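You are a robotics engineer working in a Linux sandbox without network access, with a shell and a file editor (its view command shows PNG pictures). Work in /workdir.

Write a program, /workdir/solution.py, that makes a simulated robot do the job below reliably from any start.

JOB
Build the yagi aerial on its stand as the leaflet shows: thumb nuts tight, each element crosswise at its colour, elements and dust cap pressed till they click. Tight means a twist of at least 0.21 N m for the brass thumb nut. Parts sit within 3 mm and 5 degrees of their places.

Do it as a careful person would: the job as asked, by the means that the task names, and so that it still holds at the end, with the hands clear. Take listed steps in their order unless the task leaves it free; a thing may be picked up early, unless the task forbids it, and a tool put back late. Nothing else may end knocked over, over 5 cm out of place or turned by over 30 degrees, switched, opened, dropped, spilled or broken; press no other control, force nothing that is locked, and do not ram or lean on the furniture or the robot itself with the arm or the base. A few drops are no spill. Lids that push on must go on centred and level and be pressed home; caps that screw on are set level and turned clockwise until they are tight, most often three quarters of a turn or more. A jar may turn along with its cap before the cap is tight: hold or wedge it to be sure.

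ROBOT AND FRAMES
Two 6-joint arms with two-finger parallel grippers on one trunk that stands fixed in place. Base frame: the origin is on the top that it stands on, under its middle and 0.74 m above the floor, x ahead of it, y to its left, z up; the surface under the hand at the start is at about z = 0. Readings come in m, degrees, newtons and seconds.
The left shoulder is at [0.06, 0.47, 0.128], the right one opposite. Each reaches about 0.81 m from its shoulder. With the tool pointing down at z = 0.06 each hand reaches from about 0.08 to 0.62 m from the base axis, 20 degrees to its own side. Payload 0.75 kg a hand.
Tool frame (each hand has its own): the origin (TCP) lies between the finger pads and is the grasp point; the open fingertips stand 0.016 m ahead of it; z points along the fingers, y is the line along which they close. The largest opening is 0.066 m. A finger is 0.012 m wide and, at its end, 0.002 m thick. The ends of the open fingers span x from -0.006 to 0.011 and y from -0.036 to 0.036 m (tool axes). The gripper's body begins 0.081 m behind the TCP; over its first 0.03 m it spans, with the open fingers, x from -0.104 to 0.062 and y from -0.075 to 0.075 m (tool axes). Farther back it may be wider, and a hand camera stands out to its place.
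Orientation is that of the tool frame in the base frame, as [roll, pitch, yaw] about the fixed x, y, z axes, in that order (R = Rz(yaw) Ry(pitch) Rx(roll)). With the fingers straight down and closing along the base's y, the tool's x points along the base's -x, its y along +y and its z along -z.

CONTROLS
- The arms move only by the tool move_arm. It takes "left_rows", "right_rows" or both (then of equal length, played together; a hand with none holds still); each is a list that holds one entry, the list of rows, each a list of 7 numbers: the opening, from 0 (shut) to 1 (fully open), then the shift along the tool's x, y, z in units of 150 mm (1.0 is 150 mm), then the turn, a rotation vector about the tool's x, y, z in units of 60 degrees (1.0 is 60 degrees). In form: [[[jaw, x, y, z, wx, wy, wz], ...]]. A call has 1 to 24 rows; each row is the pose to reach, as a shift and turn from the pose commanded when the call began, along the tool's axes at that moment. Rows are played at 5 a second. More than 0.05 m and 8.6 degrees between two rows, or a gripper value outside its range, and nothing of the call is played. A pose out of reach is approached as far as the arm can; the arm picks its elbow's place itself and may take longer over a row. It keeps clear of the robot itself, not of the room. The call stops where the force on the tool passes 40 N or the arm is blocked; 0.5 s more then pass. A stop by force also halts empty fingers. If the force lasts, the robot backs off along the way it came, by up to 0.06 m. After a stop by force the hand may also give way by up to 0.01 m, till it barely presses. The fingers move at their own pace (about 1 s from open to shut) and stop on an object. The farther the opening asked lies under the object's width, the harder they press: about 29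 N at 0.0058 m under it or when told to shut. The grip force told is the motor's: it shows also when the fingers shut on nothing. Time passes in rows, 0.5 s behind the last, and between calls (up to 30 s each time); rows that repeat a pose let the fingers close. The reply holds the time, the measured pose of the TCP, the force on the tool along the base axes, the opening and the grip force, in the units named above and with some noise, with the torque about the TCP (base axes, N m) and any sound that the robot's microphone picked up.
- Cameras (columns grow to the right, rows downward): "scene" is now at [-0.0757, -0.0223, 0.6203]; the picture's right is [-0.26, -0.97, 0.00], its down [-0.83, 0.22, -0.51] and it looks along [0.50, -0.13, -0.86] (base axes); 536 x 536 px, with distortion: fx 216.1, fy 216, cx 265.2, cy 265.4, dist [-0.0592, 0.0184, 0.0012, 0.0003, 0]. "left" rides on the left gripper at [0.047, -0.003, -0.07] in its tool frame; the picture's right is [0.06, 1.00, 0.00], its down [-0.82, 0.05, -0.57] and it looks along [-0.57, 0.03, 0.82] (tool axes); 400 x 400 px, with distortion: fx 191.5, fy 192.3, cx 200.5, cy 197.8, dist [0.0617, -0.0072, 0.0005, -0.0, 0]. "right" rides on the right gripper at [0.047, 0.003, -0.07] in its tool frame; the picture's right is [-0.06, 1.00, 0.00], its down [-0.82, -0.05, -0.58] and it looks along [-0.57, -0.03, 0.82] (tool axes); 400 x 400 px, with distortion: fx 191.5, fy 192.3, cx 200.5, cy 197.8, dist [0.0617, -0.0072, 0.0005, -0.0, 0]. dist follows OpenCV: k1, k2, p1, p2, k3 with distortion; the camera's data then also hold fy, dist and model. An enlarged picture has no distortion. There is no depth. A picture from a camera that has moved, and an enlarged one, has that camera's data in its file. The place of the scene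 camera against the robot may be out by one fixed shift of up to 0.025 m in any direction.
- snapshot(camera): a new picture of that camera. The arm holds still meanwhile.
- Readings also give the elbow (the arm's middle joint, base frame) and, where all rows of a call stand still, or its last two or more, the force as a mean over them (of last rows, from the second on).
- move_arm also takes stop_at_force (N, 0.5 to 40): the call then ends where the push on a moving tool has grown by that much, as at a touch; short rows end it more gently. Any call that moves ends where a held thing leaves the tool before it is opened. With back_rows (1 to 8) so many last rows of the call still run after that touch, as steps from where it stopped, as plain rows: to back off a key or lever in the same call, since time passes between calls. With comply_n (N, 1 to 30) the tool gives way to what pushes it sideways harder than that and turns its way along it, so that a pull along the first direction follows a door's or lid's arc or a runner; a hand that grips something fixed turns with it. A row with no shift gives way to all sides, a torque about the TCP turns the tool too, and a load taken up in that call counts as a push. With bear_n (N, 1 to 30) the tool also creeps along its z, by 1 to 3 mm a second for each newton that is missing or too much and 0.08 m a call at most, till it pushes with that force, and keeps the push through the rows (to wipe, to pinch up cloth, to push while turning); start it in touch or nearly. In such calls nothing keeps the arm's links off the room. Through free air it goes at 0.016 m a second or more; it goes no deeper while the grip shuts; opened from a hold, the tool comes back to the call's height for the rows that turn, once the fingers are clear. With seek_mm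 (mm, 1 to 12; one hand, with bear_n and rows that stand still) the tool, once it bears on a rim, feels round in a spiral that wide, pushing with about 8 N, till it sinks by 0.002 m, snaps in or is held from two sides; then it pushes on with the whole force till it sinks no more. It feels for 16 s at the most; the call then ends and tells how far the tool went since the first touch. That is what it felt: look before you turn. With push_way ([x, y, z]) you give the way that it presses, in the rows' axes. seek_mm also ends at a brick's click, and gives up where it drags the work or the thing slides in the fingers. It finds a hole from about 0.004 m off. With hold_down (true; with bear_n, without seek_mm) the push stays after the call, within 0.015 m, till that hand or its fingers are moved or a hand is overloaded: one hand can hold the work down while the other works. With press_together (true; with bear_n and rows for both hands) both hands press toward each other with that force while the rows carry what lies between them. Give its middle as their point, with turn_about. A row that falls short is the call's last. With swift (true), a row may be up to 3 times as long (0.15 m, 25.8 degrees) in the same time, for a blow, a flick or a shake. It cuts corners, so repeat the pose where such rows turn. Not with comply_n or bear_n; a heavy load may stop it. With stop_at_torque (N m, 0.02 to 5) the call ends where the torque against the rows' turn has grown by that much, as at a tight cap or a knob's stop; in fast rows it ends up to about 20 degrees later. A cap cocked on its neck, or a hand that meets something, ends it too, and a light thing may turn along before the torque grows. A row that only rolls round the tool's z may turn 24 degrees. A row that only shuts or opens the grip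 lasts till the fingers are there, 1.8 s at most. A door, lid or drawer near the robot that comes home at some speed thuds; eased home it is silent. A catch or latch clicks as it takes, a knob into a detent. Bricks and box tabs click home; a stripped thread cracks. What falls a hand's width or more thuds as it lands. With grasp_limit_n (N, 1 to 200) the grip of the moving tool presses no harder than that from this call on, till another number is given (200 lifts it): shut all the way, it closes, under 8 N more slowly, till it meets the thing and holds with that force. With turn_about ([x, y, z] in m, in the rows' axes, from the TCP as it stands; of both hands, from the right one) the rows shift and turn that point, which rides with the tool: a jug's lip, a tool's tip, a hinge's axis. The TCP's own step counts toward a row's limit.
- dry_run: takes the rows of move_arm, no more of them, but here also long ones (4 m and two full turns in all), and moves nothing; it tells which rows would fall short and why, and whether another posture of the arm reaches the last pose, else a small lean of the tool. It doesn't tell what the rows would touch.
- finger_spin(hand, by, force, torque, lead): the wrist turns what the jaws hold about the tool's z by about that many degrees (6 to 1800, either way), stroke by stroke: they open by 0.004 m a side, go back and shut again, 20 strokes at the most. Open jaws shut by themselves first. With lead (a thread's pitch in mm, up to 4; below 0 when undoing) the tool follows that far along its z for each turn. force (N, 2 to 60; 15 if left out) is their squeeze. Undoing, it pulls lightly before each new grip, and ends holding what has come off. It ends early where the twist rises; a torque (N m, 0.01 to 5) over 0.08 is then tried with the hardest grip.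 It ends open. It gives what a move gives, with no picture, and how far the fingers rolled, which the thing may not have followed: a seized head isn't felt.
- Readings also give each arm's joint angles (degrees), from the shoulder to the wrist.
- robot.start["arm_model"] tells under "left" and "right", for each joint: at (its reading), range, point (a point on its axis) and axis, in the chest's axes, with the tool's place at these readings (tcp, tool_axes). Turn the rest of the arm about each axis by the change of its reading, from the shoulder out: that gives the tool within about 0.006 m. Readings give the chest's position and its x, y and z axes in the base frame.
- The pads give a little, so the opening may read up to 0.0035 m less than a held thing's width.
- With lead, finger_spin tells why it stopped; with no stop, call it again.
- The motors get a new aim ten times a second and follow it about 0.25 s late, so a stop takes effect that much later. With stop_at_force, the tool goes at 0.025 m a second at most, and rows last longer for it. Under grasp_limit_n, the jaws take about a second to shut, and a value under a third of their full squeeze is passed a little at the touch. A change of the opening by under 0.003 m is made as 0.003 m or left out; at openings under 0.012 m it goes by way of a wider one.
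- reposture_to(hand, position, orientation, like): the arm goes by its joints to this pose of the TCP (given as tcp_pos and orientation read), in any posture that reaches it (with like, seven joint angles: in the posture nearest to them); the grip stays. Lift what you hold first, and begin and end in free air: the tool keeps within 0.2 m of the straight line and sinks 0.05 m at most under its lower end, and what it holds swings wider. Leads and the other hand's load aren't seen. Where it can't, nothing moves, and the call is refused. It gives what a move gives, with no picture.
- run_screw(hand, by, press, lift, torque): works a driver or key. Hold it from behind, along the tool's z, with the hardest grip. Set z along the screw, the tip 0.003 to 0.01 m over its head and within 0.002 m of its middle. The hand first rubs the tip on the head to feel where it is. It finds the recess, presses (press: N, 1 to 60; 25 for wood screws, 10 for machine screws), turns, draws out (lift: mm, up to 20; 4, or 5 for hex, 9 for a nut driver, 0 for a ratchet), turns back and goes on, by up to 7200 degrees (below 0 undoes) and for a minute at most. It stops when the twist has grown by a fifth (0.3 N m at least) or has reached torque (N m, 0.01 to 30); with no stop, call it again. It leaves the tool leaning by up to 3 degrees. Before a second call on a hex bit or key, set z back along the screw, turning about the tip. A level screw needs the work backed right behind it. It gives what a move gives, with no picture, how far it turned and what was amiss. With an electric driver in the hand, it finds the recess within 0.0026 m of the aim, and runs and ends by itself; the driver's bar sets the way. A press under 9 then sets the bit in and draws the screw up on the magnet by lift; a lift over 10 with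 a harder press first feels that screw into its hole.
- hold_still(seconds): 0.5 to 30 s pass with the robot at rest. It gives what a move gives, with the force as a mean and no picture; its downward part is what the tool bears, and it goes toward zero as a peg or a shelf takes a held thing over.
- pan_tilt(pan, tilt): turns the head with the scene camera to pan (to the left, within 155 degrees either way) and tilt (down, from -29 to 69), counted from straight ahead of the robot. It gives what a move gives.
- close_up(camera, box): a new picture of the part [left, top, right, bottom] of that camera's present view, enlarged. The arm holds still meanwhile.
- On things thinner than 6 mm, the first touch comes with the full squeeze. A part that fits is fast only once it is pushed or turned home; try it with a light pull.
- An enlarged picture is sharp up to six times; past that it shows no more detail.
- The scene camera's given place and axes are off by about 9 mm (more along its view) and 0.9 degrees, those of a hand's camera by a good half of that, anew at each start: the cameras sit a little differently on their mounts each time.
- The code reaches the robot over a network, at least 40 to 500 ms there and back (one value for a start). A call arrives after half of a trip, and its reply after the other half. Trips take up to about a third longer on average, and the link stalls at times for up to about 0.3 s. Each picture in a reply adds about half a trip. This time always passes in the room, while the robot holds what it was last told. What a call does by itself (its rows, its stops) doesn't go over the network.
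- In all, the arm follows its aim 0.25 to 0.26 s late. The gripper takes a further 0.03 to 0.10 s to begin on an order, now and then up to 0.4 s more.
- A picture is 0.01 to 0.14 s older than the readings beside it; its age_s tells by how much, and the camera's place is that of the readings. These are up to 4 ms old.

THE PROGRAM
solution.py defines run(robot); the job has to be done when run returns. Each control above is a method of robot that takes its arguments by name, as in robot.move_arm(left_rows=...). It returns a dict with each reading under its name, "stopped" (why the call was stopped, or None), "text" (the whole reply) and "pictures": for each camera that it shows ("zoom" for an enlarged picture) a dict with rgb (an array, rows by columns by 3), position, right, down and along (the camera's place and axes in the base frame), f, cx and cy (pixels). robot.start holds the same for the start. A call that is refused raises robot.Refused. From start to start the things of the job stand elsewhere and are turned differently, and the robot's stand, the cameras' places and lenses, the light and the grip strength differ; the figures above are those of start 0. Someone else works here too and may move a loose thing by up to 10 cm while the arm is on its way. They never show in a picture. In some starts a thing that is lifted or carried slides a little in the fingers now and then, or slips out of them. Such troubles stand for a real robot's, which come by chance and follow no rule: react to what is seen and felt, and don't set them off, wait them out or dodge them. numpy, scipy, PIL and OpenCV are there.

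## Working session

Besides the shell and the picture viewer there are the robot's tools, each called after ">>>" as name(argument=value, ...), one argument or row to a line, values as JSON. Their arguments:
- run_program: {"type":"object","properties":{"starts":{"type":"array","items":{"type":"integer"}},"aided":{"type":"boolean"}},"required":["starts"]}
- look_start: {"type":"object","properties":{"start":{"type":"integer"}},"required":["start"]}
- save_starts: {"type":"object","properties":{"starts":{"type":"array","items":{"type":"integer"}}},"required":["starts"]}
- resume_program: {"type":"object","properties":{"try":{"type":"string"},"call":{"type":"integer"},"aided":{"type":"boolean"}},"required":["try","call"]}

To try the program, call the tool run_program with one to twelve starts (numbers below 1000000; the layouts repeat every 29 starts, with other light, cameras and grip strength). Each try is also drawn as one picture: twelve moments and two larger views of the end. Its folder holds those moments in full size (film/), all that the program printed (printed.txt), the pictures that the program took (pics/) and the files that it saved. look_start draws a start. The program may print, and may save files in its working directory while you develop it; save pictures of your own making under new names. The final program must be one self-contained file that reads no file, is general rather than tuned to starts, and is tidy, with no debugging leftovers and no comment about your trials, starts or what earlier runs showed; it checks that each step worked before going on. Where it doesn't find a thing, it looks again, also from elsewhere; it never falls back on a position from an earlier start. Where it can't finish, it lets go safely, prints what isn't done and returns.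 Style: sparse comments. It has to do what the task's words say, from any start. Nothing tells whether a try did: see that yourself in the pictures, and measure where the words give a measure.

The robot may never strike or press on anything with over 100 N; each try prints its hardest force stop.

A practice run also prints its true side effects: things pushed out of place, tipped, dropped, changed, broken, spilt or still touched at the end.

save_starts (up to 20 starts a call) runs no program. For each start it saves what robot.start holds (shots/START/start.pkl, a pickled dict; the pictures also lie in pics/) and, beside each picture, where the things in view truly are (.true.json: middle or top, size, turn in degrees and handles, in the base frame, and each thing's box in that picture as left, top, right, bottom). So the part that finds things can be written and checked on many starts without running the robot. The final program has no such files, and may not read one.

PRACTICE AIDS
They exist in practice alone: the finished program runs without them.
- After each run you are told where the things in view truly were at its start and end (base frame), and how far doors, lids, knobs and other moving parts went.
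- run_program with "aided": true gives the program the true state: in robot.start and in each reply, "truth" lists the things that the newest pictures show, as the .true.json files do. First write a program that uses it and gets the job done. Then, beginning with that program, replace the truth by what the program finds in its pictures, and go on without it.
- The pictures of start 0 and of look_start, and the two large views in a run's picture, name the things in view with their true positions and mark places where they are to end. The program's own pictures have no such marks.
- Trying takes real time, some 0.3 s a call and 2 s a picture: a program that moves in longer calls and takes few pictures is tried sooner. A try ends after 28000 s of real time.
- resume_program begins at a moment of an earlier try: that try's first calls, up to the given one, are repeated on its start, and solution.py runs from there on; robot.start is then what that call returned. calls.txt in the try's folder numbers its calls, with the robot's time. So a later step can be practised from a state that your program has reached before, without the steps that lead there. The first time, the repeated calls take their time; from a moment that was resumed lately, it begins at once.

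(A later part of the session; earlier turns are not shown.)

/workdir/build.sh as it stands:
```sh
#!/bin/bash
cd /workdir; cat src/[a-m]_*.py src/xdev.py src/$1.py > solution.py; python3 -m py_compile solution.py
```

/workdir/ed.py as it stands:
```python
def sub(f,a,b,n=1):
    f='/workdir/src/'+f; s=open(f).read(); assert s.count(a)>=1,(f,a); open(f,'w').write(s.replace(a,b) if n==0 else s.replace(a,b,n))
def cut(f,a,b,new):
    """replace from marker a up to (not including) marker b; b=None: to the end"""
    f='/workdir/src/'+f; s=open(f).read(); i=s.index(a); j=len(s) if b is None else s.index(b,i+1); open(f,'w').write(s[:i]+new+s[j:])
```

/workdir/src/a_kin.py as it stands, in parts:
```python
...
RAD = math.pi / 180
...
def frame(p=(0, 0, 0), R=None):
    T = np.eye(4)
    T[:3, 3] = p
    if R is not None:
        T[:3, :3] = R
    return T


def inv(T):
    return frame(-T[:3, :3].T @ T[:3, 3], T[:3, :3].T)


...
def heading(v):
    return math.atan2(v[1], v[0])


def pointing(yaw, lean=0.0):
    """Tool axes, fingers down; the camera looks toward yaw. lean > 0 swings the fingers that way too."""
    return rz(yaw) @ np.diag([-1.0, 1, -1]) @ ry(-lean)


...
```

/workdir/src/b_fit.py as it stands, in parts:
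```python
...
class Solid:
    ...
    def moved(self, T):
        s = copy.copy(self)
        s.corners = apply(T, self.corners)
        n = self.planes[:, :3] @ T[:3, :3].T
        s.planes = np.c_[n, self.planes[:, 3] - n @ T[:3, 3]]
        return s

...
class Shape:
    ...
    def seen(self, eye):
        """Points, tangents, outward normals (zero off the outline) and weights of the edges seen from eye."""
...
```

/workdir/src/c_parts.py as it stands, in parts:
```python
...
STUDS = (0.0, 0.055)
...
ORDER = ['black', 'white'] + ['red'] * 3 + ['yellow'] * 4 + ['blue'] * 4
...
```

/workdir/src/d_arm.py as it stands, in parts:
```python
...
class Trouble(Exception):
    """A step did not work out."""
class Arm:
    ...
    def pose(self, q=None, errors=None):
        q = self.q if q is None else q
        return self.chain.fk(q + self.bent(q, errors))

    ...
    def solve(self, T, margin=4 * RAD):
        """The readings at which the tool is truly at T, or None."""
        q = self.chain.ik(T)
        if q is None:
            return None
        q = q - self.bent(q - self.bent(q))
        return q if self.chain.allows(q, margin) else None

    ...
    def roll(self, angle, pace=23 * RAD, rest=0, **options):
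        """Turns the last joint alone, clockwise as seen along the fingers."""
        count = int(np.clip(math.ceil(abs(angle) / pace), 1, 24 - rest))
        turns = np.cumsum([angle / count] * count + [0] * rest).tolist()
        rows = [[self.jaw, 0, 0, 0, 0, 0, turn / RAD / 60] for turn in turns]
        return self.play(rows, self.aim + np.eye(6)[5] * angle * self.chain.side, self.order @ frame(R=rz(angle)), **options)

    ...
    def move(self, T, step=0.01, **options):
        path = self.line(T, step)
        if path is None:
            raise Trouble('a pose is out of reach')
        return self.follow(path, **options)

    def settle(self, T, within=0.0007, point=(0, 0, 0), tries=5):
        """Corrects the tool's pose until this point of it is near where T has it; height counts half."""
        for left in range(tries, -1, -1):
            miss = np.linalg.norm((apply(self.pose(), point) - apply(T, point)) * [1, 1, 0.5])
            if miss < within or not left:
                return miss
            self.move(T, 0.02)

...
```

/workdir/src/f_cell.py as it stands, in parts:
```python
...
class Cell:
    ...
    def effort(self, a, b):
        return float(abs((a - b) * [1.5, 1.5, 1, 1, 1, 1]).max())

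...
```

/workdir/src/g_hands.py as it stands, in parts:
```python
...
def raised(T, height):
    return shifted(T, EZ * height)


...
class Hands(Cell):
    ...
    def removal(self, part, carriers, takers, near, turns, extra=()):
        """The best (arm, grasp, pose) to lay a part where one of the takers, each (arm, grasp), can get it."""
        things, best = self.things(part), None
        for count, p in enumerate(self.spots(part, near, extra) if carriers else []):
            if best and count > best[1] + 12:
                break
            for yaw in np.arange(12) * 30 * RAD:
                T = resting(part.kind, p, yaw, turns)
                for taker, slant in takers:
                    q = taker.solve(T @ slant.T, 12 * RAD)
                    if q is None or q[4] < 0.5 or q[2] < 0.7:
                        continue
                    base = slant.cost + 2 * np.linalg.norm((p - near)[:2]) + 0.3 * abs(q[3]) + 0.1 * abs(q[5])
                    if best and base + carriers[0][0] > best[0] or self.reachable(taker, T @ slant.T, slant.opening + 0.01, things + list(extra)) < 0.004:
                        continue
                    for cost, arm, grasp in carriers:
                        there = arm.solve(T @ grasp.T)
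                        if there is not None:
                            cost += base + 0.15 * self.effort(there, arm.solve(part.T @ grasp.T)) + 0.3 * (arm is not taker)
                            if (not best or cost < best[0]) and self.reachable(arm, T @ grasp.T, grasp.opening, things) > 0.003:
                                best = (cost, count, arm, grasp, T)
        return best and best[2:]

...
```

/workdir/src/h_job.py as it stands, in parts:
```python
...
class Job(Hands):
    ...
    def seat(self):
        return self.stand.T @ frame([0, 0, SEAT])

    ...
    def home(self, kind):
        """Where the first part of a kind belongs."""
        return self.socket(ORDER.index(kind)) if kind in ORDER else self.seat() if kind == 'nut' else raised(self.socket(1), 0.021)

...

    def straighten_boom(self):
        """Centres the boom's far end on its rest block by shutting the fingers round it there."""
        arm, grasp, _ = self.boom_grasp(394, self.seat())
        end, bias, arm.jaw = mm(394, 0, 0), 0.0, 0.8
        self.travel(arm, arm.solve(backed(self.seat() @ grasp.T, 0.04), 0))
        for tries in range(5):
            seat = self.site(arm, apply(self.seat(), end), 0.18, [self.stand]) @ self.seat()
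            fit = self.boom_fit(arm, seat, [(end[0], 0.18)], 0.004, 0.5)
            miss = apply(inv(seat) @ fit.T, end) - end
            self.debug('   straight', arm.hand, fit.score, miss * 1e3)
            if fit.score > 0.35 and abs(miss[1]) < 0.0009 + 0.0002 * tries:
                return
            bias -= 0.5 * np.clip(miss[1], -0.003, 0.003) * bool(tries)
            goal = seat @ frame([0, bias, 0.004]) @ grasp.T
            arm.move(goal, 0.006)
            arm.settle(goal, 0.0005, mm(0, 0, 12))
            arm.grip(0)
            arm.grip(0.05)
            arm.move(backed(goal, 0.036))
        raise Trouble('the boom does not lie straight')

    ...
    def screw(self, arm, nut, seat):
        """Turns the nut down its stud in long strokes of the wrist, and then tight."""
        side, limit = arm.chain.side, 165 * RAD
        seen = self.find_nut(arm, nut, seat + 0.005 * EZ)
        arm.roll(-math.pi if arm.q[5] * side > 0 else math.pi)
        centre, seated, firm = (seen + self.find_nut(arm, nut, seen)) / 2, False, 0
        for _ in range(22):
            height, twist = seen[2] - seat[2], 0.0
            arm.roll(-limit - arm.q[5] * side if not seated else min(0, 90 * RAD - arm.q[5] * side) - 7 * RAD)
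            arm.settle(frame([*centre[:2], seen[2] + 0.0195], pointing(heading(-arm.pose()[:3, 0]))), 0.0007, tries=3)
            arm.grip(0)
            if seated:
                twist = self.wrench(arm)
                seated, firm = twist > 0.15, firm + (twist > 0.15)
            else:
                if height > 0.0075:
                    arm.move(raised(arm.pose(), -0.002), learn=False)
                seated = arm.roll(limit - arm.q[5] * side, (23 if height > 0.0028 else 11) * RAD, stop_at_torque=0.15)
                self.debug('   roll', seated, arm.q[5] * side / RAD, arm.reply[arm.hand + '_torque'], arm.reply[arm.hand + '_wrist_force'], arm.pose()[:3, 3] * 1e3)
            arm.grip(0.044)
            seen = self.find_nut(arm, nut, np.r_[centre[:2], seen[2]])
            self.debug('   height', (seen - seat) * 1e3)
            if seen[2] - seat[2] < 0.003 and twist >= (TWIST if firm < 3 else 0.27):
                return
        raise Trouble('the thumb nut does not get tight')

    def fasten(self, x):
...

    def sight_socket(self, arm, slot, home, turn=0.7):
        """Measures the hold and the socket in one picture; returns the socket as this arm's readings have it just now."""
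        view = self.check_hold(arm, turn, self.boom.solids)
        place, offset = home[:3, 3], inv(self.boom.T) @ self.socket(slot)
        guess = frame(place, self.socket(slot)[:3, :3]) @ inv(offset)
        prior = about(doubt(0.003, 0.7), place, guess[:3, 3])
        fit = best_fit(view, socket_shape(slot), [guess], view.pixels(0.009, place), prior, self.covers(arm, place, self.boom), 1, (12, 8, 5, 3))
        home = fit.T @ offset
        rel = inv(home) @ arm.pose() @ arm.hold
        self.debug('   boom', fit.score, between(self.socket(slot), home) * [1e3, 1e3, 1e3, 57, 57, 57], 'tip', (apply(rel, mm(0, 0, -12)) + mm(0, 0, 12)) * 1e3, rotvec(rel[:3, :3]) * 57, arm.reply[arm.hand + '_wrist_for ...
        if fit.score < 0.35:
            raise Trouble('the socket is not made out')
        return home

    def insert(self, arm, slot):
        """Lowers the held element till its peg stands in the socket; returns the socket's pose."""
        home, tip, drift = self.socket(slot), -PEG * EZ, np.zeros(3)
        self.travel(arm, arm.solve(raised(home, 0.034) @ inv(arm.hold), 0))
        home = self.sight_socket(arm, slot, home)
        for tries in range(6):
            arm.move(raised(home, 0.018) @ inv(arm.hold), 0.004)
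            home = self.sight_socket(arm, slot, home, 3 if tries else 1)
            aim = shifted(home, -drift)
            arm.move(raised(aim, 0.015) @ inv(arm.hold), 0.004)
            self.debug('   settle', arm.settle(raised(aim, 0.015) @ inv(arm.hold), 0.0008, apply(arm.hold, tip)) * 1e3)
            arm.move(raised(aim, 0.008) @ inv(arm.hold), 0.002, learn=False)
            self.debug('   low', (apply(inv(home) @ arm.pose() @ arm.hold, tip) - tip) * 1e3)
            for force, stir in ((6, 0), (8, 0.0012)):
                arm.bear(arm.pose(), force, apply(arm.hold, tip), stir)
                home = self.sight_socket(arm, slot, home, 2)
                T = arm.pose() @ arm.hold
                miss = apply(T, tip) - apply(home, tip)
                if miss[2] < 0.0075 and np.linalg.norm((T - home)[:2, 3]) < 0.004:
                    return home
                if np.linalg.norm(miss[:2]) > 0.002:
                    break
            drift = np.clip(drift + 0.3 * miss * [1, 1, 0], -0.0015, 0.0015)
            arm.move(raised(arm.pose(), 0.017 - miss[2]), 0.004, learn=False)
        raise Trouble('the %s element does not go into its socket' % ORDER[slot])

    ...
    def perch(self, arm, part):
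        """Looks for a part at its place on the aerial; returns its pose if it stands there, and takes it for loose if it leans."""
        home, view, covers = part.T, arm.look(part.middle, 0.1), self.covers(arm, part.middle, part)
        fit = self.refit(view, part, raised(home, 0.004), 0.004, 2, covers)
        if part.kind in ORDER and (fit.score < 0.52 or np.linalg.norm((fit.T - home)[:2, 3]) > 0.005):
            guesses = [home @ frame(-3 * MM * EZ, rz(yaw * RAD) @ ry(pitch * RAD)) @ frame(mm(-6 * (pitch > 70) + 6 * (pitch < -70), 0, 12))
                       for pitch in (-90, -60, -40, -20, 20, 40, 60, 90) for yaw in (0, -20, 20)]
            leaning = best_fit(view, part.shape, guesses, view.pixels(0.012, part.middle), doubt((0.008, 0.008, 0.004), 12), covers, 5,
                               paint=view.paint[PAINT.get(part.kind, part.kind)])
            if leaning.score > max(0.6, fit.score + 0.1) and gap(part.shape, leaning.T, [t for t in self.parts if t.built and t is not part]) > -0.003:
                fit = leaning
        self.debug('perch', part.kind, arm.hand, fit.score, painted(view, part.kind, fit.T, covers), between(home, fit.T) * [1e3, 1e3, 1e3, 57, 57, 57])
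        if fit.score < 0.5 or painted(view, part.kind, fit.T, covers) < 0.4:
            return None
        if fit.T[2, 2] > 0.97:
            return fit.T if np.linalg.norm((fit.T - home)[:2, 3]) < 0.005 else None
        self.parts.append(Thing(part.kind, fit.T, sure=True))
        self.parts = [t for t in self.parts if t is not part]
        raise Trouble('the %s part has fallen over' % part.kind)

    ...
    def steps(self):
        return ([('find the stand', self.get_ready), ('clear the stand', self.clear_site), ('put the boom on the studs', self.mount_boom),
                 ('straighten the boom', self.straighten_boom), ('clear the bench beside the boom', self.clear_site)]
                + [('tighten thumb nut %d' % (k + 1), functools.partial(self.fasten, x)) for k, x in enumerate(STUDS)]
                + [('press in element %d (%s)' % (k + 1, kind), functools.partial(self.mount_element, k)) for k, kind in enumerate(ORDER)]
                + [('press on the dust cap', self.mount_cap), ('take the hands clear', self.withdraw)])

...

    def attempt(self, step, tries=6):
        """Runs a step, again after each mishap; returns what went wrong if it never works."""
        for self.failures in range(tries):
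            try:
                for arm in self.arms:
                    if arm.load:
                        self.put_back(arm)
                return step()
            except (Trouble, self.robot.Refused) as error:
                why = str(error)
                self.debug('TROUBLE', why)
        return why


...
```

```bash
cd /workdir && cat > t.py <<'E'
from ed import *
sub('h_job.py','''    def straighten_boom(self):
        """Centres the boom's far end on its rest block by shutting the fingers round it there."""
''','''    def straighten_boom(self, within=0.0009):
        """Centres the boom's far end on its rest block by shutting the fingers round it there; returns whether it was moved."""
''')
sub('h_job.py','''abs(miss[1]) < 0.0009 + 0.0002 * tries:
                return
''','''abs(miss[1]) < (0.001 + 0.0002 * tries if tries else within):
                return tries > 0
''')
sub('h_job.py','''            height, twist = seen[2] - seat[2], 0.0
            arm.roll(-limit - arm.q[5] * side if not seated else min(0, 90 * RAD - arm.q[5] * side) - 7 * RAD)
            arm.settle(frame([*centre[:2], seen[2] + 0.0195], pointing(heading(-arm.pose()[:3, 0]))), 0.0007, tries=3)
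''','''            height, twist, level = seen[2] - seat[2], 0.0, seen[2] + 0.0205
            if arm.pose()[2, 3] < level - 0.002:
                arm.move(raised(arm.pose(), 0.004))
            arm.roll(-limit - arm.q[5] * side if not seated else min(0, 90 * RAD - arm.q[5] * side) - 7 * RAD)
            for within in (0.0007, 0.0014):
                arm.settle(frame([*centre[:2], level], pointing(heading(-arm.pose()[:3, 0]))), within, tries=3)
''')
sub('h_job.py','''    def sight_socket(''','''    def clamp_boom(self):
        """Tightens the outer nut, and anew if the boom had turned under it and was put right."""
        for _ in range(3):
            self.fasten(STUDS[0])
            if not self.straighten_boom(0.0018):
                return
        raise Trouble('the boom turns with the thumb nut')

    def sight_socket(''')
sub('h_job.py','''                + [('tighten thumb nut %d' % (k + 1), functools.partial(self.fasten, x)) for k, x in enumerate(STUDS)]
''','''                + [('tighten thumb nut 1', self.clamp_boom), ('tighten thumb nut 2', functools.partial(self.fasten, STUDS[1]))]
''')
sub('h_job.py','''        if part.kind in ORDER and (fit.score < 0.52 or np.linalg.norm((fit.T - home)[:2, 3]) > 0.005):''','''        if part.kind in ORDER and (fit.score < 0.52 or np.linalg.norm((fit.T - home)[:2, 3]) > 0.005):''')
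sub('h_job.py','''            return fit.T if np.linalg.norm((fit.T - home)[:2, 3]) < 0.005 else None''','''            return fit.T if np.linalg.norm((fit.T - home)[:2, 3]) < (0.009 if part.kind in ORDER else 0.005) else None''')
E
python3 t.py; grep -n -B14 -A6 "TROUBLE" runs/046_start16/log.txt | cut -c1-190 | head -150
```

```text
91-[232]    height [-0.79  1.01  2.52]
92-[237]    roll None 164.498 [0.38, 0.17, 0.03] [-4.8, 3.7, 3.2] [293.13 328.18  82.02]
93-[239]    height [-1.05  1.06  1.24]
94-[243]    roll None 164.077 [0.0, 0.23, 0.07] [9.3, -5.9, -0.4] [292.6  328.21  81.88]
95-[245]    height [-1.09  0.86  0.11]
96-   SAY 251 stopped in row 23 (left hand): the torque grew by the amount asked; the commanded pose is now the measured one
97-[251]    roll stopped in row 23 (left hand): the torque grew by the amount asked; the commanded pose is now the measured one 113.705 [0.14, 0.02, -0.09] [-0.5, 0.2, -0.5] [292.32 327.8   
98-[253]    height [-0.58  0.15 -0.32]
99-[267]    wrench [0.   0.07 0.21 0.21 0.21 0.18 0.08 0.27 0.32 0.36] [3.2, -0.2, 4.1]
100-[269]    height [-0.51 -0.07 -0.7 ]
101-[271] CHECKPOINT s5 calls 271 clock 450.5 real 536 cpu 25
102-[271] STEP 6 tighten thumb nut 2
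103-[274] fetch nut [464.32 515.59  10.21] cost 0.045
104-[276] pick nut left score 0.113 shift [-12.26   1.96   4.37   0.07  -0.02   0.31] low 4.359
105:[277] TROUBLE the nut part is not where it was
106-[279] fetch nut [419.27 542.17  10.25] cost 0.227
107-[281] pick nut left score 0.807 shift [ 1.69 -1.48  1.45  0.62  0.13  0.  ] low 1.381
108-[283] pick nut left score 0.794 shift [-0.13  0.25  0.76  0.45 -0.12 -0.23] low 1.859
109-[289]    at [ 0.29  0.09 -0.27  0.    0.33 -0.11] [1.3, 0.5, 4.4]
110-[290]    width 28.9 30.0
111-[292]    hold nut 0.683 [ 0.21  0.33 -0.84  0.18  0.2   0.  ] loose 0.716 [ 0.73 -1.3   1.42]
--
124-[335]    roll None 164.564 [0.23, 0.08, 0.07] [5.8, -3.2, -5.9] [293.06 273.36  85.08]
125-[337]    height [-1.65 -0.33  1.21]
126-[342]    roll None 164.091 [0.16, 0.08, 0.08] [-1.2, -0.3, 4.3] [292.89 273.42  81.04]
127-[344]    height [-1.58 -0.57  0.42]
128-[350]    roll None 164.162 [0.35, 0.06, 0.01] [-1.1, 0.1, 1.5] [293.72 273.16  80.13]
129-[352]    height [-1.6  -0.22 -0.61]
130-   SAY 356 stopped in row 17 (left hand): the torque grew by the amount asked; the commanded pose is now the measured one
131-[356]    roll stopped in row 17 (left hand): the torque grew by the amount asked; the commanded pose is now the measured one 42.354 [-0.19, -0.07, -0.42] [-3.4, 7.4, 7.3] [292.72 278.66 
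132-[358]    height [-0.5  -1.48 -1.32]
133-[367]    wrench [0.   0.16 0.23 0.28 0.38] [-3.9, 2.0, 0.1]
134-[369]    height [-0.42 -1.55 -1.38]
135-[371] CHECKPOINT s6 calls 371 clock 616.6 real 716 cpu 27
136-[371] STEP 7 press in element 1 (black)
137-[371] fetch black [301.21 374.31   6.99] cost 99
138:[371] TROUBLE no way to move the black part
139-[374] fetch black [300.33 373.06   7.16] cost 99
140-[374] restage black left width 0.008 open 0.017 cost 5.4 from [300.33 373.06   7.16] to [395.91 234.75   6.  ] 0 0
141-[376] pick black left score 0.537 shift [ 0.07 -1.06  0.46 -5.87  0.77  1.04] low -1.452
142-[378] pick black left score 0.465 shift [-0.19 -1.24 -0.83 -0.66 -1.03  1.65] low -2.681
143:[379] TROUBLE the black part is not where it was
144-[381] fetch black [301.55 373.68   6.67] cost 99
145-[381] restage black left width 0.008 open 0.017 cost 5.4 from [301.55 373.68   6.67] to [149.75 249.09   6.  ] 0 0
146-[383] pick black left score 0.559 shift [-1.33 -0.4   2.5  -4.05  1.28  0.3 ] low 1.221
147-[385] pick black left score 0.53 shift [ 0.25 -1.22 -0.98 -3.78  1.88  0.36] low -0.795
148-[391]    at [ 0.61 -0.59 -0.02 -0.08 -0.04  0.14] [-7.2, 0.0, 2.3]
149-[392]    width 7.3 8.0
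150-[394]    hold black 0.387 [-0.89  0.35 -2.03 13.77  0.28  0.49] loose 0.569 [ 1.43 -3.94 16.97]
151:[394] TROUBLE no free way for the left arm
152-[402] fetch black [297.42 374.53   6.34] cost 99
153-[402] restage black left width 0.008 open 0.022 cost 5.4 from [297.42 374.53   6.34] to [395.91 274.75   6.  ] 0 0
154-[404] pick black left score 0.576 shift [-1.6   1.33  3.74 -1.02  4.03 -1.52] low 3.66
155-[406] pick black left score 0.545 shift [ 0.28 -0.16  0.58 -1.92  1.99  0.11] low 3.579
156-[411]    at [ 0.43  0.64 -0.23 -0.04  0.03 -0.09] [10.4, 0.7, -4.3]
157-[412]    width 6.6 8.0
--
493-[1125]    hold blue 0.699 [-1.8  -0.28  1.02  0.27 -4.28 -0.13] loose 0.714 [-1.9   1.03 -5.4 ]
494-[1125]    boom 0.741 [-0.97 -0.03  1.84 -0.19 -0.24  0.25] tip [-0.99  0.22  4.31] [-0.91 -2.62  1.05] [6.5, 8.0, 8.0]
495-   SAY 1126 heard: snap
496-[1126]    bear 9 [-0.6, 1.4, 13.8] [0.16, 0.47, 0.18] [ 0.29 -1.9   0.7  -1.09 -1.46  1.49]
497-[1129] CHECKPOINT s18 calls 1129 clock 1795.0 real 1830 cpu 79
498-[1129] STEP 19 press in element 13 (blue)
499-[1129] fetch blue [339.21 287.16   9.69] cost 99
500-[1129] restage blue left width 0.018 open 0.032 cost 0.5 from [339.21 287.16   9.69] to [ 180.  -170.5    6. ] 0 0
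501-[1133] pick blue left score 0.716 shift [-1.03  4.36  3.51  2.74 -0.1  -0.02] low 3.399
502-[1135] pick blue left score 0.735 shift [-0.24 -0.11 -0.15  0.53 -1.01 -0.36] low 3.564
503-[1142]    at [ 0.1  -0.04  1.62  0.25  0.12 -0.04] [1.9, -0.5, 3.5]
504-[1143]    width 16.8 18.0
505-[1145]    hold blue 0.659 [-0.29 -0.03 -0.43  0.06  0.   -0.05] loose 0.71 [-0.05 -0.86  2.77]
506-[1147]    hold blue 0.601 [-0.04 -0.02 -0.01  0.72  0.13 -1.14] loose 0.685 [ 0.41 -1.06  5.88]
507:[1147] TROUBLE a pose is out of reach
508-[1154] fetch blue [340.45 291.98  11.37] cost 99
509-[1154] restage blue left width 0.018 open 0.032 cost 0.5 from [340.45 291.98  11.37] to [ 180.  -170.5    6. ] 0 0
510-[1156] pick blue left score 0.771 shift [-0.51  0.33  1.48 -0.03 -0.06 -0.17] low 3.406
511-[1158] pick blue left score 0.736 shift [-0.39 -0.18 -0.06  0.08 -0.36 -0.14] low 3.465
512-[1162]    at [ 0.26  0.27 -0.94 -0.07 -0.17  0.11] [2.7, -2.0, -5.5]
513-[1163]    width 16.8 18.0
514-[1165]    hold blue 0.662 [-0.7  -0.02 -0.63  0.23  0.01 -0.01] loose 0.702 [-0.46 -1.03  2.44]
515-[1167]    hold blue 0.61 [ 0.05 -0.03 -0.13  0.81  0.11 -1.24] loose 0.685 [ 0.37 -0.9   4.7 ]
516:[1167] TROUBLE a pose is out of reach
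517-[1174] fetch blue [341.73 290.64  10.01] cost 99
518-[1174] restage blue left width 0.018 open 0.032 cost 0.5 from [341.73 290.64  10.01] to [ 180.  -170.5    6. ] 0 0
519-[1176] pick blue left score 0.769 shift [ 0.17  2.16  3.5   0.82  1.33 -0.68] low 3.805
520-[1178] pick blue left score 0.747 shift [ 0.11 -0.17 -0.16 -0.09  0.25  0.04] low 3.572
521-[1183]    at [ 0.58 -0.21 -1.03  0.09 -0.09 -0.06] [-2.3, 1.1, -6.0]
522-[1184]    width 16.8 18.0
```

```bash
cd /workdir && grep -n -B8 -A12 "TROUBLE the socket" runs/046_start6/log.txt | cut -c1-190 | head -60; for r in runs/046_start*; do echo $r; grep TROUBLE $r/log.txt | cut -c1-90 | sed 's/^\[[0-9]*\]//' | sort | uniq -c; done
```

```text
481-[1122]    hold blue 0.706 [ 0.08  0.01 -0.3   0.04 -0.36 -0.02] loose 0.702 [ 0.08 -0.33 -0.72]
482-[1122]    boom 0.734 [ 0.21 -0.44  0.45  0.02 -0.    0.08] tip [ 0.64  1.7  18.89] [ 0.14 -0.48  0.8 ] [0.6, 1.6, 4.1]
483-[1128]    settle 0.539
484-[1129]    low [ 1.3   0.75 11.56]
485-[1131]    hold blue 0.74 [ 0.06 -0.07 -0.03  0.03 -0.1  -0.02] loose 0.738 [ 0.07 -0.08 -0.24]
486-[1131]    boom 0.782 [ 0.16 -0.2   0.43  0.1   0.    0.09] tip [-0.    0.45  9.9 ] [-0.57  0.23  0.32] [5.4, 5.1, 9.8]
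487-[1133]    hold blue 0.698 [-1.7  -0.31  1.36  0.6  -4.5  -0.37] loose 0.715 [-1.83  1.31 -6.1 ]
488-[1133]    boom 0.287 [-4.67 -0.61 -0.33 -0.05 -0.07  0.02] tip [-0.69 -5.11  4.04] [-2.77 -2.15  1.84] [12.6, 18.7, -6.3]
489:[1133] TROUBLE the socket is not made out
490-[1142] fetch blue [ 178.06 -159.54    6.6 ] cost 0.592
491-[1144] pick blue right score 0.703 shift [ 0.4  -0.09  0.07  3.66  1.42 -0.  ] low 1.051
492-[1146] pick blue right score 0.698 shift [ 0.05  0.14  0.32  0.99  0.44 -0.01] low 1.494
493-[1149]    at [-0.2  -0.56 -1.16  0.16  0.19  0.05] [3.0, 12.3, -3.2]
494-[1150]    width 16.8 18.0
495-[1152]    hold blue 0.695 [ 0.04  0.02 -0.04 -0.11 -0.37 -0.42] loose 0.702 [ 0.01 -0.07 -1.01]
496-[1155]    hold blue 0.677 [ 3.2  -0.03  1.75 -0.    0.32 -0.01] loose 0.681 [3.22 1.79 0.91]
497-[1155]    boom 0.79 [ 0.02 -0.5   0.1   0.04  0.01  0.11] tip [ 1.44  0.53 35.45] [-0.28 -0.2   0.42] [1.8, -0.3, -4.9]
498-[1157]    hold blue 0.698 [ 0.08 -0.   -0.02  0.07  0.44  0.03] loose 0.698 [0.08 0.   0.55]
499-[1157]    boom 0.746 [ 0.12 -0.34  0.41  0.    0.01  0.11] tip [ 1.92  1.74 18.62] [0.07 0.12 0.63] [1.5, 1.1, 5.0]
500-[1160]    settle 0.726
501-[1161]    low [-0.26  0.25 10.12]
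runs/046_start0
      1  TROUBLE stopped in row 17 (right hand): the held thing left the tool; the commanded 
      1  TROUBLE the black part is not where it was
runs/046_start16
      2  TROUBLE a pose is out of reach
      1  TROUBLE no free way for the left arm
      1  TROUBLE no way to move the black part
      1  TROUBLE the black part is not where it was
      1  TROUBLE the nut part is not where it was
runs/046_start19
      1  TROUBLE the black part is not where it was
runs/046_start2
      1  TROUBLE stopped in row 3 (right hand): the held thing left the tool; the commanded p
      1  TROUBLE the blue part does not click
      1  TROUBLE the blue part is not where it was
      1  TROUBLE the fingers do not get round the yellow part
      1  TROUBLE the red part is not where it was
      5  TROUBLE the socket is not made out
runs/046_start20
      1  TROUBLE the boom has slipped
runs/046_start21
      1  TROUBLE the blue part is not where it was
runs/046_start22
      1  TROUBLE the fingers do not get round the black part
runs/046_start23
      6  TROUBLE there is no way to take the boom
runs/046_start28
      1  TROUBLE stopped in row 3 (right hand): the force on the tool passed its limit at 48 
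      2  TROUBLE stopped in row 3 (right hand): the force on the tool passed its limit at 49 
      1  TROUBLE stopped in row 3 (right hand): the force on the tool passed its limit at 51 
      1  TROUBLE stopped in row 3 (right hand): the force on the tool passed its limit at 52 
      1  TROUBLE stopped in row 3 (right hand): the force on the tool passed its limit at 53 
runs/046_start6
      1  TROUBLE the socket is not made out
```

```bash
cd /workdir && cat > t.py <<'E'
from ed import *
sub('g_hands.py','''                        if there is not None:
                            cost += base + 0.15 * self.effort(there, arm.solve(part.T @ grasp.T)) + 0.3 * (arm is not taker)
''','''                        if there is not None and there[2] > 0.5:
                            cost += base + 0.15 * self.effort(there, arm.solve(part.T @ grasp.T)) + 0.3 * (arm is not taker) + max(0, 0.8 - there[2])
''')
sub('h_job.py','''    def sight_socket(self, arm, slot, home, turn=0.7):
        """Measures the hold and the socket in one picture; returns the socket as this arm's readings have it just now."""
''','''    def sight_socket(self, arm, slot, known, turn=0.7, covered=False):
        """Measures the hold and the socket in one picture; returns the socket as this arm's readings have it just now."""
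''')
sub('h_job.py','place, offset = home[:3, 3], inv(self.boom.T)','place, offset = known[:3, 3], inv(self.boom.T)')
sub('h_job.py','''        if fit.score < 0.35:
            raise Trouble('the socket is not made out')
        return home
''','''        if fit.score < 0.35 and not covered:
            raise Trouble('the socket is not made out')
        return known if fit.score < 0.35 else home
''')
sub('h_job.py','home = self.sight_socket(arm, slot, home, 2)','home = self.sight_socket(arm, slot, home, 2, True)')
sub('h_job.py','def attempt(self, step, tries=6):','def attempt(self, step, tries=8):')
E
python3 t.py; ./build.sh x5
```

```text
(no output)
```

>>> run_program(
  starts=[23,28,1,24,25,26,27,31],
  aided=true,
)

```text
start 23: the program ran to its end; ended at 340 s after 194 calls; force stops 0; side effects: none; picture: runs/049_start23/film.png
truly, at the start (base frame, m): aerial boom middle [0.423, -0.122, 0.01], turned 88.0 degrees; brass thumb nut middle [0.458, 0.27, 0.008], turned 13.0 degrees; brass thumb nut middle [0.326, 0.373, 0.008], turned -66.0 degrees; black reflector middle [0.351, 0.284, 0.006], turned -60.0 degrees; white dipole middle [0.188, 0.123, 0.012], turned 180.0 degrees; red director middle [0.195, 0.612, 0.006], turned -105.0 degrees; red director middle [0.331, 0.093, 0.006], turned 81.0 degrees; red director middle [0.316, -0.113, 0.006], turned -15.0 degrees; yellow director middle [0.319, 0.447, 0.006], turned 158.0 degrees; yellow director middle [0.332, -0.476, 0.006], turned -18.0 degrees; yellow director middle [0.044, -0.339, 0.006], turned -30.0 degrees; yellow director middle [0.336, -0.295, 0.006], turned 142.0 degrees; blue director middle [0.067, 0.328, 0.006], turned 121.0 degrees; blue director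 middle [0.247, -0.016, 0.014], turned 154.0 degrees; blue director middle [0.129, -0.254, 0.006], turned -156.0 degrees; blue director middle [0.329, -0.204, 0.006], turned 3.0 degrees
truly, at the end (base frame, m): aerial boom middle [0.241, 0.05, 0.05], turned -90.0 degrees; brass thumb nut middle [0.458, 0.27, 0.008], turned 13.0 degrees; brass thumb nut middle [0.326, 0.373, 0.008], turned -66.0 degrees; black reflector middle [0.351, 0.284, 0.006], turned -60.0 degrees; white dipole middle [0.188, 0.123, 0.012], turned -180.0 degrees; red director middle [0.195, 0.612, 0.006], turned -105.0 degrees; red director middle [0.331, 0.093, 0.006], turned 81.0 degrees; red director middle [0.316, -0.113, 0.006], turned -15.0 degrees; yellow director middle [0.319, 0.447, 0.006], turned 158.0 degrees; yellow director middle [0.332, -0.476, 0.006], turned -18.0 degrees; yellow director middle [0.044, -0.339, 0.006], turned -30.0 degrees; yellow director middle [0.336, -0.295, 0.006], turned 142.0 degrees; blue director middle [0.067, 0.328, 0.006], turned 121.0 degrees; blue director middle [0.353, 0.005, 0.006], turned 89.0 degrees; blue director middle [0.129, -0.254, 0.006], turned -156.0 degrees; blue director middle [0.329, -0.204, 0.006], turned 3.0 degrees
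FAILED 3 True

start 28: the program ran to its end; ended at 2050 s after 1148 calls; force stops 0; side effects: none; picture: runs/049_start28/film.png
truly, at the start (base frame, m): aerial boom middle [0.435, -0.029, 0.01], turned -100.0 degrees; brass thumb nut middle [0.493, 0.285, 0.008], turned 32.0 degrees; brass thumb nut middle [0.41, 0.272, 0.008], turned -11.0 degrees; black reflector middle [0.123, 0.338, 0.006], turned -28.0 degrees; white dipole middle [0.332, 0.241, 0.014], turned 0.0 degrees; red director middle [0.154, 0.19, 0.006], turned 92.0 degrees; red director middle [0.319, 0.002, 0.014], turned 9.0 degrees; red director middle [0.457, -0.359, 0.006], turned -119.0 degrees; yellow director middle [0.348, 0.16, 0.006], turned 156.0 degrees; yellow director middle [0.358, -0.313, 0.006], turned -89.0 degrees; yellow director middle [0.436, -0.568, 0.006], turned 33.0 degrees; yellow director middle [0.186, -0.418, 0.006], turned -109.0 degrees; blue director middle [0.186, -0.017, 0.006], turned -167.0 degrees; blue director middle [0.288, -0.102, 0.014], turned 171.0 degrees; blue director middle [0.383, -0.433, 0.006], turned -69.0 degrees; blue director middle [0.343, -0.23, 0.009], turned 4.0 degrees
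truly, at the end (base frame, m): aerial boom middle [0.291, 0.0, 0.05], turned -90.0 degrees; brass thumb nut middle [0.29, 0.173, 0.068], turned -127.0 degrees; brass thumb nut middle [0.29, 0.228, 0.068], turned -134.0 degrees; black reflector middle [0.291, 0.128, 0.065], turned -90.0 degrees; white dipole middle [0.291, 0.098, 0.07], turned -88.0 degrees; red director middle [0.291, 0.038, 0.065], turned -89.0 degrees; red director middle [0.291, 0.068, 0.065], turned -90.0 degrees; red director middle [0.291, 0.008, 0.065], turned -89.0 degrees; yellow director middle [0.291, -0.022, 0.065], turned -88.0 degrees; yellow director middle [0.291, -0.052, 0.065], turned -89.0 degrees; yellow director middle [0.291, -0.112, 0.065], turned -89.0 degrees; yellow director middle [0.291, -0.082, 0.065], turned -89.0 degrees; blue director middle [0.291, -0.202, 0.065], turned -89.0 degrees; blue director middle [0.291, -0.172, 0.065], turned -90.0 degrees; blue director middle [0.291, -0.232, 0.065], turned -89.0 degrees; blue director middle [0.291, -0.142, 0.065], turned -89.0 degrees
DONE

start 1: the program did not end by itself; ended at 30115 s after 16774 calls; force stops 0; side effects: none; picture: runs/049_start1/film.png
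truly, at the start (base frame, m): aerial boom middle [0.378, 0.154, 0.01], turned -93.0 degrees; brass thumb nut middle [0.59, 0.279, 0.008], turned -62.0 degrees; brass thumb nut middle [0.498, 0.361, 0.008], turned -172.0 degrees; black reflector middle [0.158, 0.598, 0.006], turned -76.0 degrees; white dipole middle [0.162, 0.323, 0.008], turned -70.0 degrees; red director middle [0.208, 0.415, 0.006], turned 176.0 degrees; red director middle [0.234, 0.693, 0.006], turned 52.0 degrees; red director middle [0.32, -0.168, 0.009], turned 89.0 degrees; yellow director middle [0.47, 0.429, 0.006], turned 30.0 degrees; yellow director middle [0.166, 0.137, 0.006], turned -71.0 degrees; yellow director middle [0.366, -0.38, 0.006], turned 125.0 degrees; yellow director middle [0.208, -0.182, 0.006], turned -28.0 degrees; blue director middle [0.371, 0.616, 0.006], turned -164.0 degrees; blue director middle [0.395, -0.193, 0.006], turned 93.0 degrees; blue director middle [0.195, -0.432, 0.006], turned 70.0 degrees; blue director middle [0.401, -0.291, 0.006], turned 29.0 degrees
truly, at the end (base frame, m): aerial boom middle [0.29, 0.099, 0.05], turned -90.0 degrees; brass thumb nut middle [0.29, 0.273, 0.068], turned -174.0 degrees; brass thumb nut middle [0.29, 0.328, 0.068], turned 65.0 degrees; black reflector middle [0.29, 0.227, 0.065], turned -90.0 degrees; white dipole middle [0.29, 0.197, 0.07], turned -89.0 degrees; red director middle [0.29, 0.167, 0.065], turned -90.0 degrees; red director middle [0.29, 0.107, 0.065], turned -91.0 degrees; red director middle [0.29, 0.137, 0.065], turned 90.0 degrees; yellow director middle [0.29, -0.013, 0.065], turned -89.0 degrees; yellow director middle [0.29, 0.077, 0.065], turned -89.0 degrees; yellow director middle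 [0.29, 0.017, 0.065], turned -89.0 degrees; yellow director middle [0.29, 0.047, 0.065], turned -90.0 degrees; blue director middle [0.29, -0.103, 0.065], turned 91.0 degrees; blue director middle [0.29, -0.043, 0.065], turned -90.0 degrees; blue director middle [0.191, -0.189, 0.018], turned 77.0 degrees; blue director middle [0.29, -0.073, 0.065], turned -91.0 degrees

start 24: the program ran to its end; ended at 342 s after 228 calls; force stops 0; side effects: none; picture: runs/049_start24/film.png
truly, at the start (base frame, m): aerial boom middle [0.34, -0.15, 0.01], turned -90.0 degrees; brass thumb nut middle [0.303, 0.14, 0.008], turned -79.0 degrees; brass thumb nut middle [0.409, 0.269, 0.008], turned -68.0 degrees; black reflector middle [0.343, 0.281, 0.006], turned -171.0 degrees; white dipole middle [0.242, -0.133, 0.016], turned -83.0 degrees; red director middle [0.131, 0.214, 0.006], turned -136.0 degrees; red director middle [0.39, 0.203, 0.006], turned -75.0 degrees; red director middle [0.217, -0.357, 0.014], turned -179.0 degrees; yellow director middle [0.445, 0.073, 0.006], turned 155.0 degrees; yellow director middle [0.1, -0.143, 0.006], turned 116.0 degrees; yellow director middle [0.407, -0.592, 0.006], turned 157.0 degrees; yellow director middle [0.243, -0.718, 0.006], turned -173.0 degrees; blue director middle [0.149, 0.288, 0.006], turned 173.0 degrees; blue director middle [0.291, -0.285, 0.009], turned 0.0 degrees; blue director middle [0.194, -0.283, 0.009], turned 133.0 degrees; blue director middle [0.4, -0.243, 0.006], turned 173.0 degrees
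truly, at the end (base frame, m): aerial boom middle [0.24, -0.149, 0.05], turned -90.0 degrees; brass thumb nut middle [0.303, 0.14, 0.008], turned -79.0 degrees; brass thumb nut middle [0.409, 0.269, 0.008], turned -68.0 degrees; black reflector middle [0.343, 0.281, 0.006], turned -171.0 degrees; white dipole middle [0.133, -0.24, 0.008], turned -29.0 degrees; red director middle [0.131, 0.214, 0.006], turned -136.0 degrees; red director middle [0.39, 0.203, 0.006], turned -75.0 degrees; red director middle [0.327, -0.475, 0.006], turned 150.0 degrees; yellow director middle [0.445, 0.073, 0.006], turned 155.0 degrees; yellow director middle [0.1, -0.143, 0.006], turned 116.0 degrees; yellow director middle [0.407, -0.592, 0.006], turned 157.0 degrees; blue director middle [0.149, 0.288, 0.006], turned 173.0 degrees; blue director middle [0.291, -0.285, 0.009], turned 0.0 degrees; blue director middle [0.194, -0.283, 0.009], turned 133.0 degrees; blue director middle [0.4, -0.243, 0.006], turned 173.0 degrees; orange dust cap middle [0.424, 0.358, 0.007], turned 99.0 degrees
FAILED 3 True

start 25: the program ran to its end; ended at 269 s after 160 calls; force stops 0; side effects: none; picture: runs/049_start25/film.png
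truly, at the start (base frame, m): aerial boom middle [0.369, -0.103, 0.01], turned -89.0 degrees; brass thumb nut middle [0.382, 0.251, 0.008], turned -67.0 degrees; brass thumb nut middle [0.481, 0.232, 0.008], turned 138.0 degrees; black reflector middle [0.275, 0.422, 0.006], turned 78.0 degrees; white dipole middle [0.077, 0.223, 0.008], turned 142.0 degrees; red director middle [0.137, 0.139, 0.006], turned 90.0 degrees; red director middle [0.48, 0.091, 0.006], turned 7.0 degrees; red director middle [0.453, -0.224, 0.006], turned -120.0 degrees; yellow director middle [0.358, 0.188, 0.006], turned -84.0 degrees; yellow director middle [0.44, -0.417, 0.006], turned 104.0 degrees; yellow director middle [0.19, -0.306, 0.006], turned -92.0 degrees; yellow director middle [0.489, -0.55, 0.006], turned -55.0 degrees; blue director middle [0.44, 0.352, 0.006], turned -169.0 degrees; blue director middle [0.191, -0.152, 0.006], turned 91.0 degrees; blue director middle [0.11, -0.265, 0.006], turned -131.0 degrees; blue director middle [0.146, -0.62, 0.006], turned -41.0 degrees
truly, at the end (base frame, m): aerial boom middle [0.289, -0.1, 0.05], turned -90.0 degrees; brass thumb nut middle [0.382, 0.251, 0.008], turned -67.0 degrees; brass thumb nut middle [0.481, 0.232, 0.008], turned 138.0 degrees; black reflector middle [0.275, 0.422, 0.006], turned 78.0 degrees; white dipole middle [0.077, 0.223, 0.008], turned 142.0 degrees; red director middle [0.137, 0.139, 0.006], turned 90.0 degrees; red director middle [0.48, 0.091, 0.006], turned 7.0 degrees; red director middle [0.453, -0.224, 0.006], turned -120.0 degrees; yellow director middle [0.358, 0.188, 0.006], turned -84.0 degrees; yellow director middle [0.19, -0.306, 0.006], turned -92.0 degrees; yellow director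 middle [0.489, -0.55, 0.006], turned -55.0 degrees; blue director middle [0.44, 0.352, 0.006], turned -169.0 degrees; blue director middle [0.191, -0.152, 0.006], turned 91.0 degrees; blue director middle [0.11, -0.265, 0.006], turned -131.0 degrees; blue director middle [0.146, -0.62, 0.006], turned -41.0 degrees; orange dust cap middle [0.356, 0.424, 0.007], turned 157.0 degrees
FAILED 3 True

start 26: the program ran to its end; ended at 276 s after 184 calls; force stops 0; side effects: none; picture: runs/049_start26/film.png
truly, at the start (base frame, m): aerial boom middle [0.391, 0.1, 0.01], turned -89.0 degrees; brass thumb nut middle [0.52, 0.419, 0.008], turned 27.0 degrees; brass thumb nut middle [0.567, 0.533, 0.008], turned 100.0 degrees; black reflector middle [0.219, 0.493, 0.006], turned -29.0 degrees; white dipole middle [0.407, 0.422, 0.008], turned 125.0 degrees; red director middle [0.108, 0.316, 0.006], turned 31.0 degrees; red director middle [0.217, 0.194, 0.006], turned -42.0 degrees; red director middle [0.299, -0.473, 0.006], turned 115.0 degrees; yellow director middle [0.478, 0.255, 0.006], turned 127.0 degrees; yellow director middle [0.163, 0.014, 0.006], turned -167.0 degrees; yellow director middle [0.157, -0.214, 0.006], turned -134.0 degrees; yellow director middle [0.157, -0.379, 0.006], turned 88.0 degrees; blue director middle [0.495, 0.533, 0.006], turned 179.0 degrees; blue director middle [0.15, 0.095, 0.006], turned -173.0 degrees; blue director middle [0.48, -0.037, 0.006], turned -87.0 degrees; blue director middle [0.413, -0.243, 0.006], turned -167.0 degrees
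truly, at the end (base frame, m): aerial boom middle [0.289, 0.099, 0.05], turned -90.0 degrees; brass thumb nut middle [0.52, 0.419, 0.008], turned 27.0 degrees; brass thumb nut middle [0.567, 0.533, 0.008], turned 100.0 degrees; black reflector middle [0.219, 0.493, 0.006], turned -29.0 degrees; white dipole middle [0.407, 0.422, 0.008], turned 125.0 degrees; red director middle [0.108, 0.316, 0.006], turned 31.0 degrees; red director middle [0.217, 0.194, 0.006], turned -42.0 degrees; red director middle [0.299, -0.473, 0.006], turned 115.0 degrees; yellow director middle [0.478, 0.255, 0.006], turned 127.0 degrees; yellow director middle [0.163, 0.014, 0.006], turned -167.0 degrees; yellow director middle [0.157, -0.214, 0.006], turned -134.0 degrees; yellow director middle [0.157, -0.379, 0.006], turned 88.0 degrees; blue director middle [0.495, 0.533, 0.006], turned 179.0 degrees; blue director middle [0.15, 0.095, 0.006], turned -173.0 degrees; blue director middle [0.48, -0.037, 0.006], turned -87.0 degrees; blue director middle [0.413, -0.243, 0.006], turned -167.0 degrees
FAILED 3 True

start 27: the program ran to its end; ended at 266 s after 171 calls; force stops 0; side effects: none; picture: runs/049_start27/film.png
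truly, at the start (base frame, m): aerial boom middle [0.39, -0.1, 0.01], turned -90.0 degrees; brass thumb nut middle [0.437, 0.194, 0.008], turned 27.0 degrees; brass thumb nut middle [0.388, 0.328, 0.008], turned -150.0 degrees; black reflector middle [0.119, 0.086, 0.006], turned -49.0 degrees; white dipole middle [0.297, -0.09, 0.016], turned -5.0 degrees; red director middle [0.116, -0.023, 0.006], turned 141.0 degrees; red director middle [0.224, 0.194, 0.006], turned -167.0 degrees; red director middle [0.494, -0.281, 0.006], turned -39.0 degrees; yellow director middle [0.543, 0.27, 0.006], turned 150.0 degrees; yellow director middle [0.331, -0.321, 0.012], turned 0.0 degrees; yellow director middle [0.377, -0.424, 0.006], turned -5.0 degrees; yellow director middle [0.462, -0.546, 0.006], turned -50.0 degrees; blue director middle [0.173, 0.295, 0.006], turned -131.0 degrees; blue director middle [0.157, -0.368, 0.006], turned -128.0 degrees; blue director middle [0.488, -0.392, 0.006], turned 62.0 degrees; blue director middle [0.215, -0.695, 0.006], turned 143.0 degrees
truly, at the end (base frame, m): aerial boom middle [0.291, -0.1, 0.05], turned -90.0 degrees; brass thumb nut middle [0.437, 0.194, 0.008], turned 27.0 degrees; brass thumb nut middle [0.388, 0.328, 0.008], turned -150.0 degrees; black reflector middle [0.119, 0.086, 0.006], turned -49.0 degrees; white dipole middle [0.172, -0.162, 0.008], turned -90.0 degrees; red director middle [0.116, -0.023, 0.006], turned 141.0 degrees; red director middle [0.224, 0.194, 0.006], turned -167.0 degrees; yellow director middle [0.543, 0.27, 0.006], turned 150.0 degrees; yellow director middle [0.331, -0.321, 0.012], turned 0.0 degrees; yellow director middle [0.377, -0.424, 0.006], turned -5.0 degrees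; yellow director middle [0.462, -0.546, 0.006], turned -50.0 degrees; blue director middle [0.173, 0.295, 0.006], turned -131.0 degrees; blue director middle [0.157, -0.368, 0.006], turned -128.0 degrees; blue director middle [0.215, -0.695, 0.006], turned 143.0 degrees; orange dust cap middle [0.37, 0.423, 0.007], turned 128.0 degrees; right element block middle [0.29, -0.495, 0.01], turned -90.0 degrees
FAILED 3 True

start 31: the program ran to its end; ended at 344 s after 199 calls; force stops 0; side effects: none; picture: runs/049_start31/film.png
truly, at the start (base frame, m): aerial boom middle [0.432, -0.039, 0.01], turned 91.0 degrees; brass thumb nut middle [0.371, 0.239, 0.008], turned -94.0 degrees; brass thumb nut middle [0.367, 0.311, 0.008], turned -80.0 degrees; black reflector middle [0.496, 0.328, 0.006], turned -97.0 degrees; white dipole middle [0.275, -0.002, 0.016], turned -39.0 degrees; red director middle [0.16, 0.322, 0.006], turned 135.0 degrees; red director middle [0.524, 0.247, 0.006], turned 34.0 degrees; red director middle [0.465, -0.617, 0.006], turned 92.0 degrees; yellow director middle [0.181, 0.096, 0.006], turned 172.0 degrees; yellow director middle [0.279, -0.626, 0.006], turned -105.0 degrees; yellow director middle [0.254, -0.2, 0.014], turned -177.0 degrees; yellow director middle [0.199, -0.475, 0.006], turned 36.0 degrees; blue director middle [0.109, 0.198, 0.006], turned 119.0 degrees; blue director middle [0.498, -0.431, 0.006], turned 152.0 degrees; blue director middle [0.275, -0.335, 0.015], turned -45.0 degrees; blue director middle [0.406, -0.347, 0.006], turned 56.0 degrees
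truly, at the end (base frame, m): aerial boom middle [0.29, -0.101, 0.05], turned -90.0 degrees; brass thumb nut middle [0.371, 0.239, 0.008], turned -94.0 degrees; brass thumb nut middle [0.367, 0.311, 0.008], turned -80.0 degrees; black reflector middle [0.496, 0.328, 0.006], turned -97.0 degrees; white dipole middle [0.227, -0.091, 0.008], turned -137.0 degrees; red director middle [0.16, 0.322, 0.006], turned 135.0 degrees; red director middle [0.524, 0.247, 0.006], turned 34.0 degrees; red director middle [0.465, -0.617, 0.006], turned 92.0 degrees; yellow director middle [0.181, 0.096, 0.006], turned 172.0 degrees; yellow director middle [0.279, -0.626, 0.006], turned -105.0 degrees; yellow director middle [0.254, -0.2, 0.014], turned -177.0 degrees; yellow director middle [0.199, -0.475, 0.006], turned 36.0 degrees; blue director middle [0.109, 0.198, 0.006], turned 119.0 degrees; blue director middle [0.275, -0.335, 0.015], turned -45.0 degrees; blue director middle [0.406, -0.347, 0.006], turned 56.0 degrees; orange dust cap middle [0.083, 0.258, 0.007], turned 169.0 degrees
FAILED 3 True
```

```bash
cd /workdir; cat > t.py <<'E'
from ed import *
sub('h_job.py','''                return step()
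''','''                step()
                return None
''')
E
python3 t.py; wc -l runs/049_start1/log.txt; sed -n '/STEP 19 /,$p' runs/049_start1/log.txt | cut -c1-200 | head -50; tail -5 runs/049_start1/log.txt | cut -c1-200; sed -n '1300,1330p' runs/049_start1/calls.txt | tr '\n' ';'; du -sh runs/049_start1; df -h /workdir | tail -1
```

```text
467 runs/049_start1/log.txt
[1075] STEP 19 press in element 13 (blue)
[1308] TROUBLE no blue part is to be found
[1563] restage blue left width 0.008 open 0.022 cost 0.0 from [ 192.98 -188.95   11.74] to [180.  -29.5   6. ] 1 0
[1568] pick blue left score 0.138 shift [-6.49  2.93 -1.39  0.75  1.9  -1.27] low -0.209
[1569] TROUBLE the blue part is not where it was
[1803] TROUBLE no blue part is to be found
[1308] TROUBLE no blue part is to be found
[1563] restage blue left width 0.008 open 0.022 cost 0.0 from [ 192.98 -188.95   11.74] to [180.  -29.5   6. ] 1 0
[1568] pick blue left score 0.138 shift [-6.49  2.93 -1.39  0.75  1.9  -1.27] low -0.209
[1569] TROUBLE the blue part is not where it was
[1803] TROUBLE no blue part is to be found
1300 2196.2 s close_up;1301 2197.9 s pan_tilt;1302 2198.2 s snapshot;1303 2198.6 s close_up;1304 2199.1 s close_up;1305 2201.3 s pan_tilt;1306 2201.5 s snapshot;1307 2201.9 s close_up;1308 2202.3 s close_up;1309 2209.0 s move_arm;1310 2210.0 s move_arm;1311 2210.3 s close_up;1312 2212.5 s move_arm;1313 2212.9 s close_up;1314 2215.8 s move_arm;1315 2216.1 s close_up;1316 2218.2 s move_arm;1317 2218.5 s close_up;1318 2221.4 s move_arm;1319 2221.7 s close_up;1320 2224.5 s move_arm;1321 2224.8 s close_up;1322 2227.4 s move_arm;1323 2227.8 s close_up;1324 2229.8 s move_arm;1325 2230.0 s close_up;1326 2233.0 s move_arm;1327 2233.3 s close_up;1328 2236.5 s move_arm;1329 2236.7 s close_up;1330 2239.7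 s move_arm;1.7G	runs/049_start1
/dev/vda        252G  7.6G   74G  10% /
```

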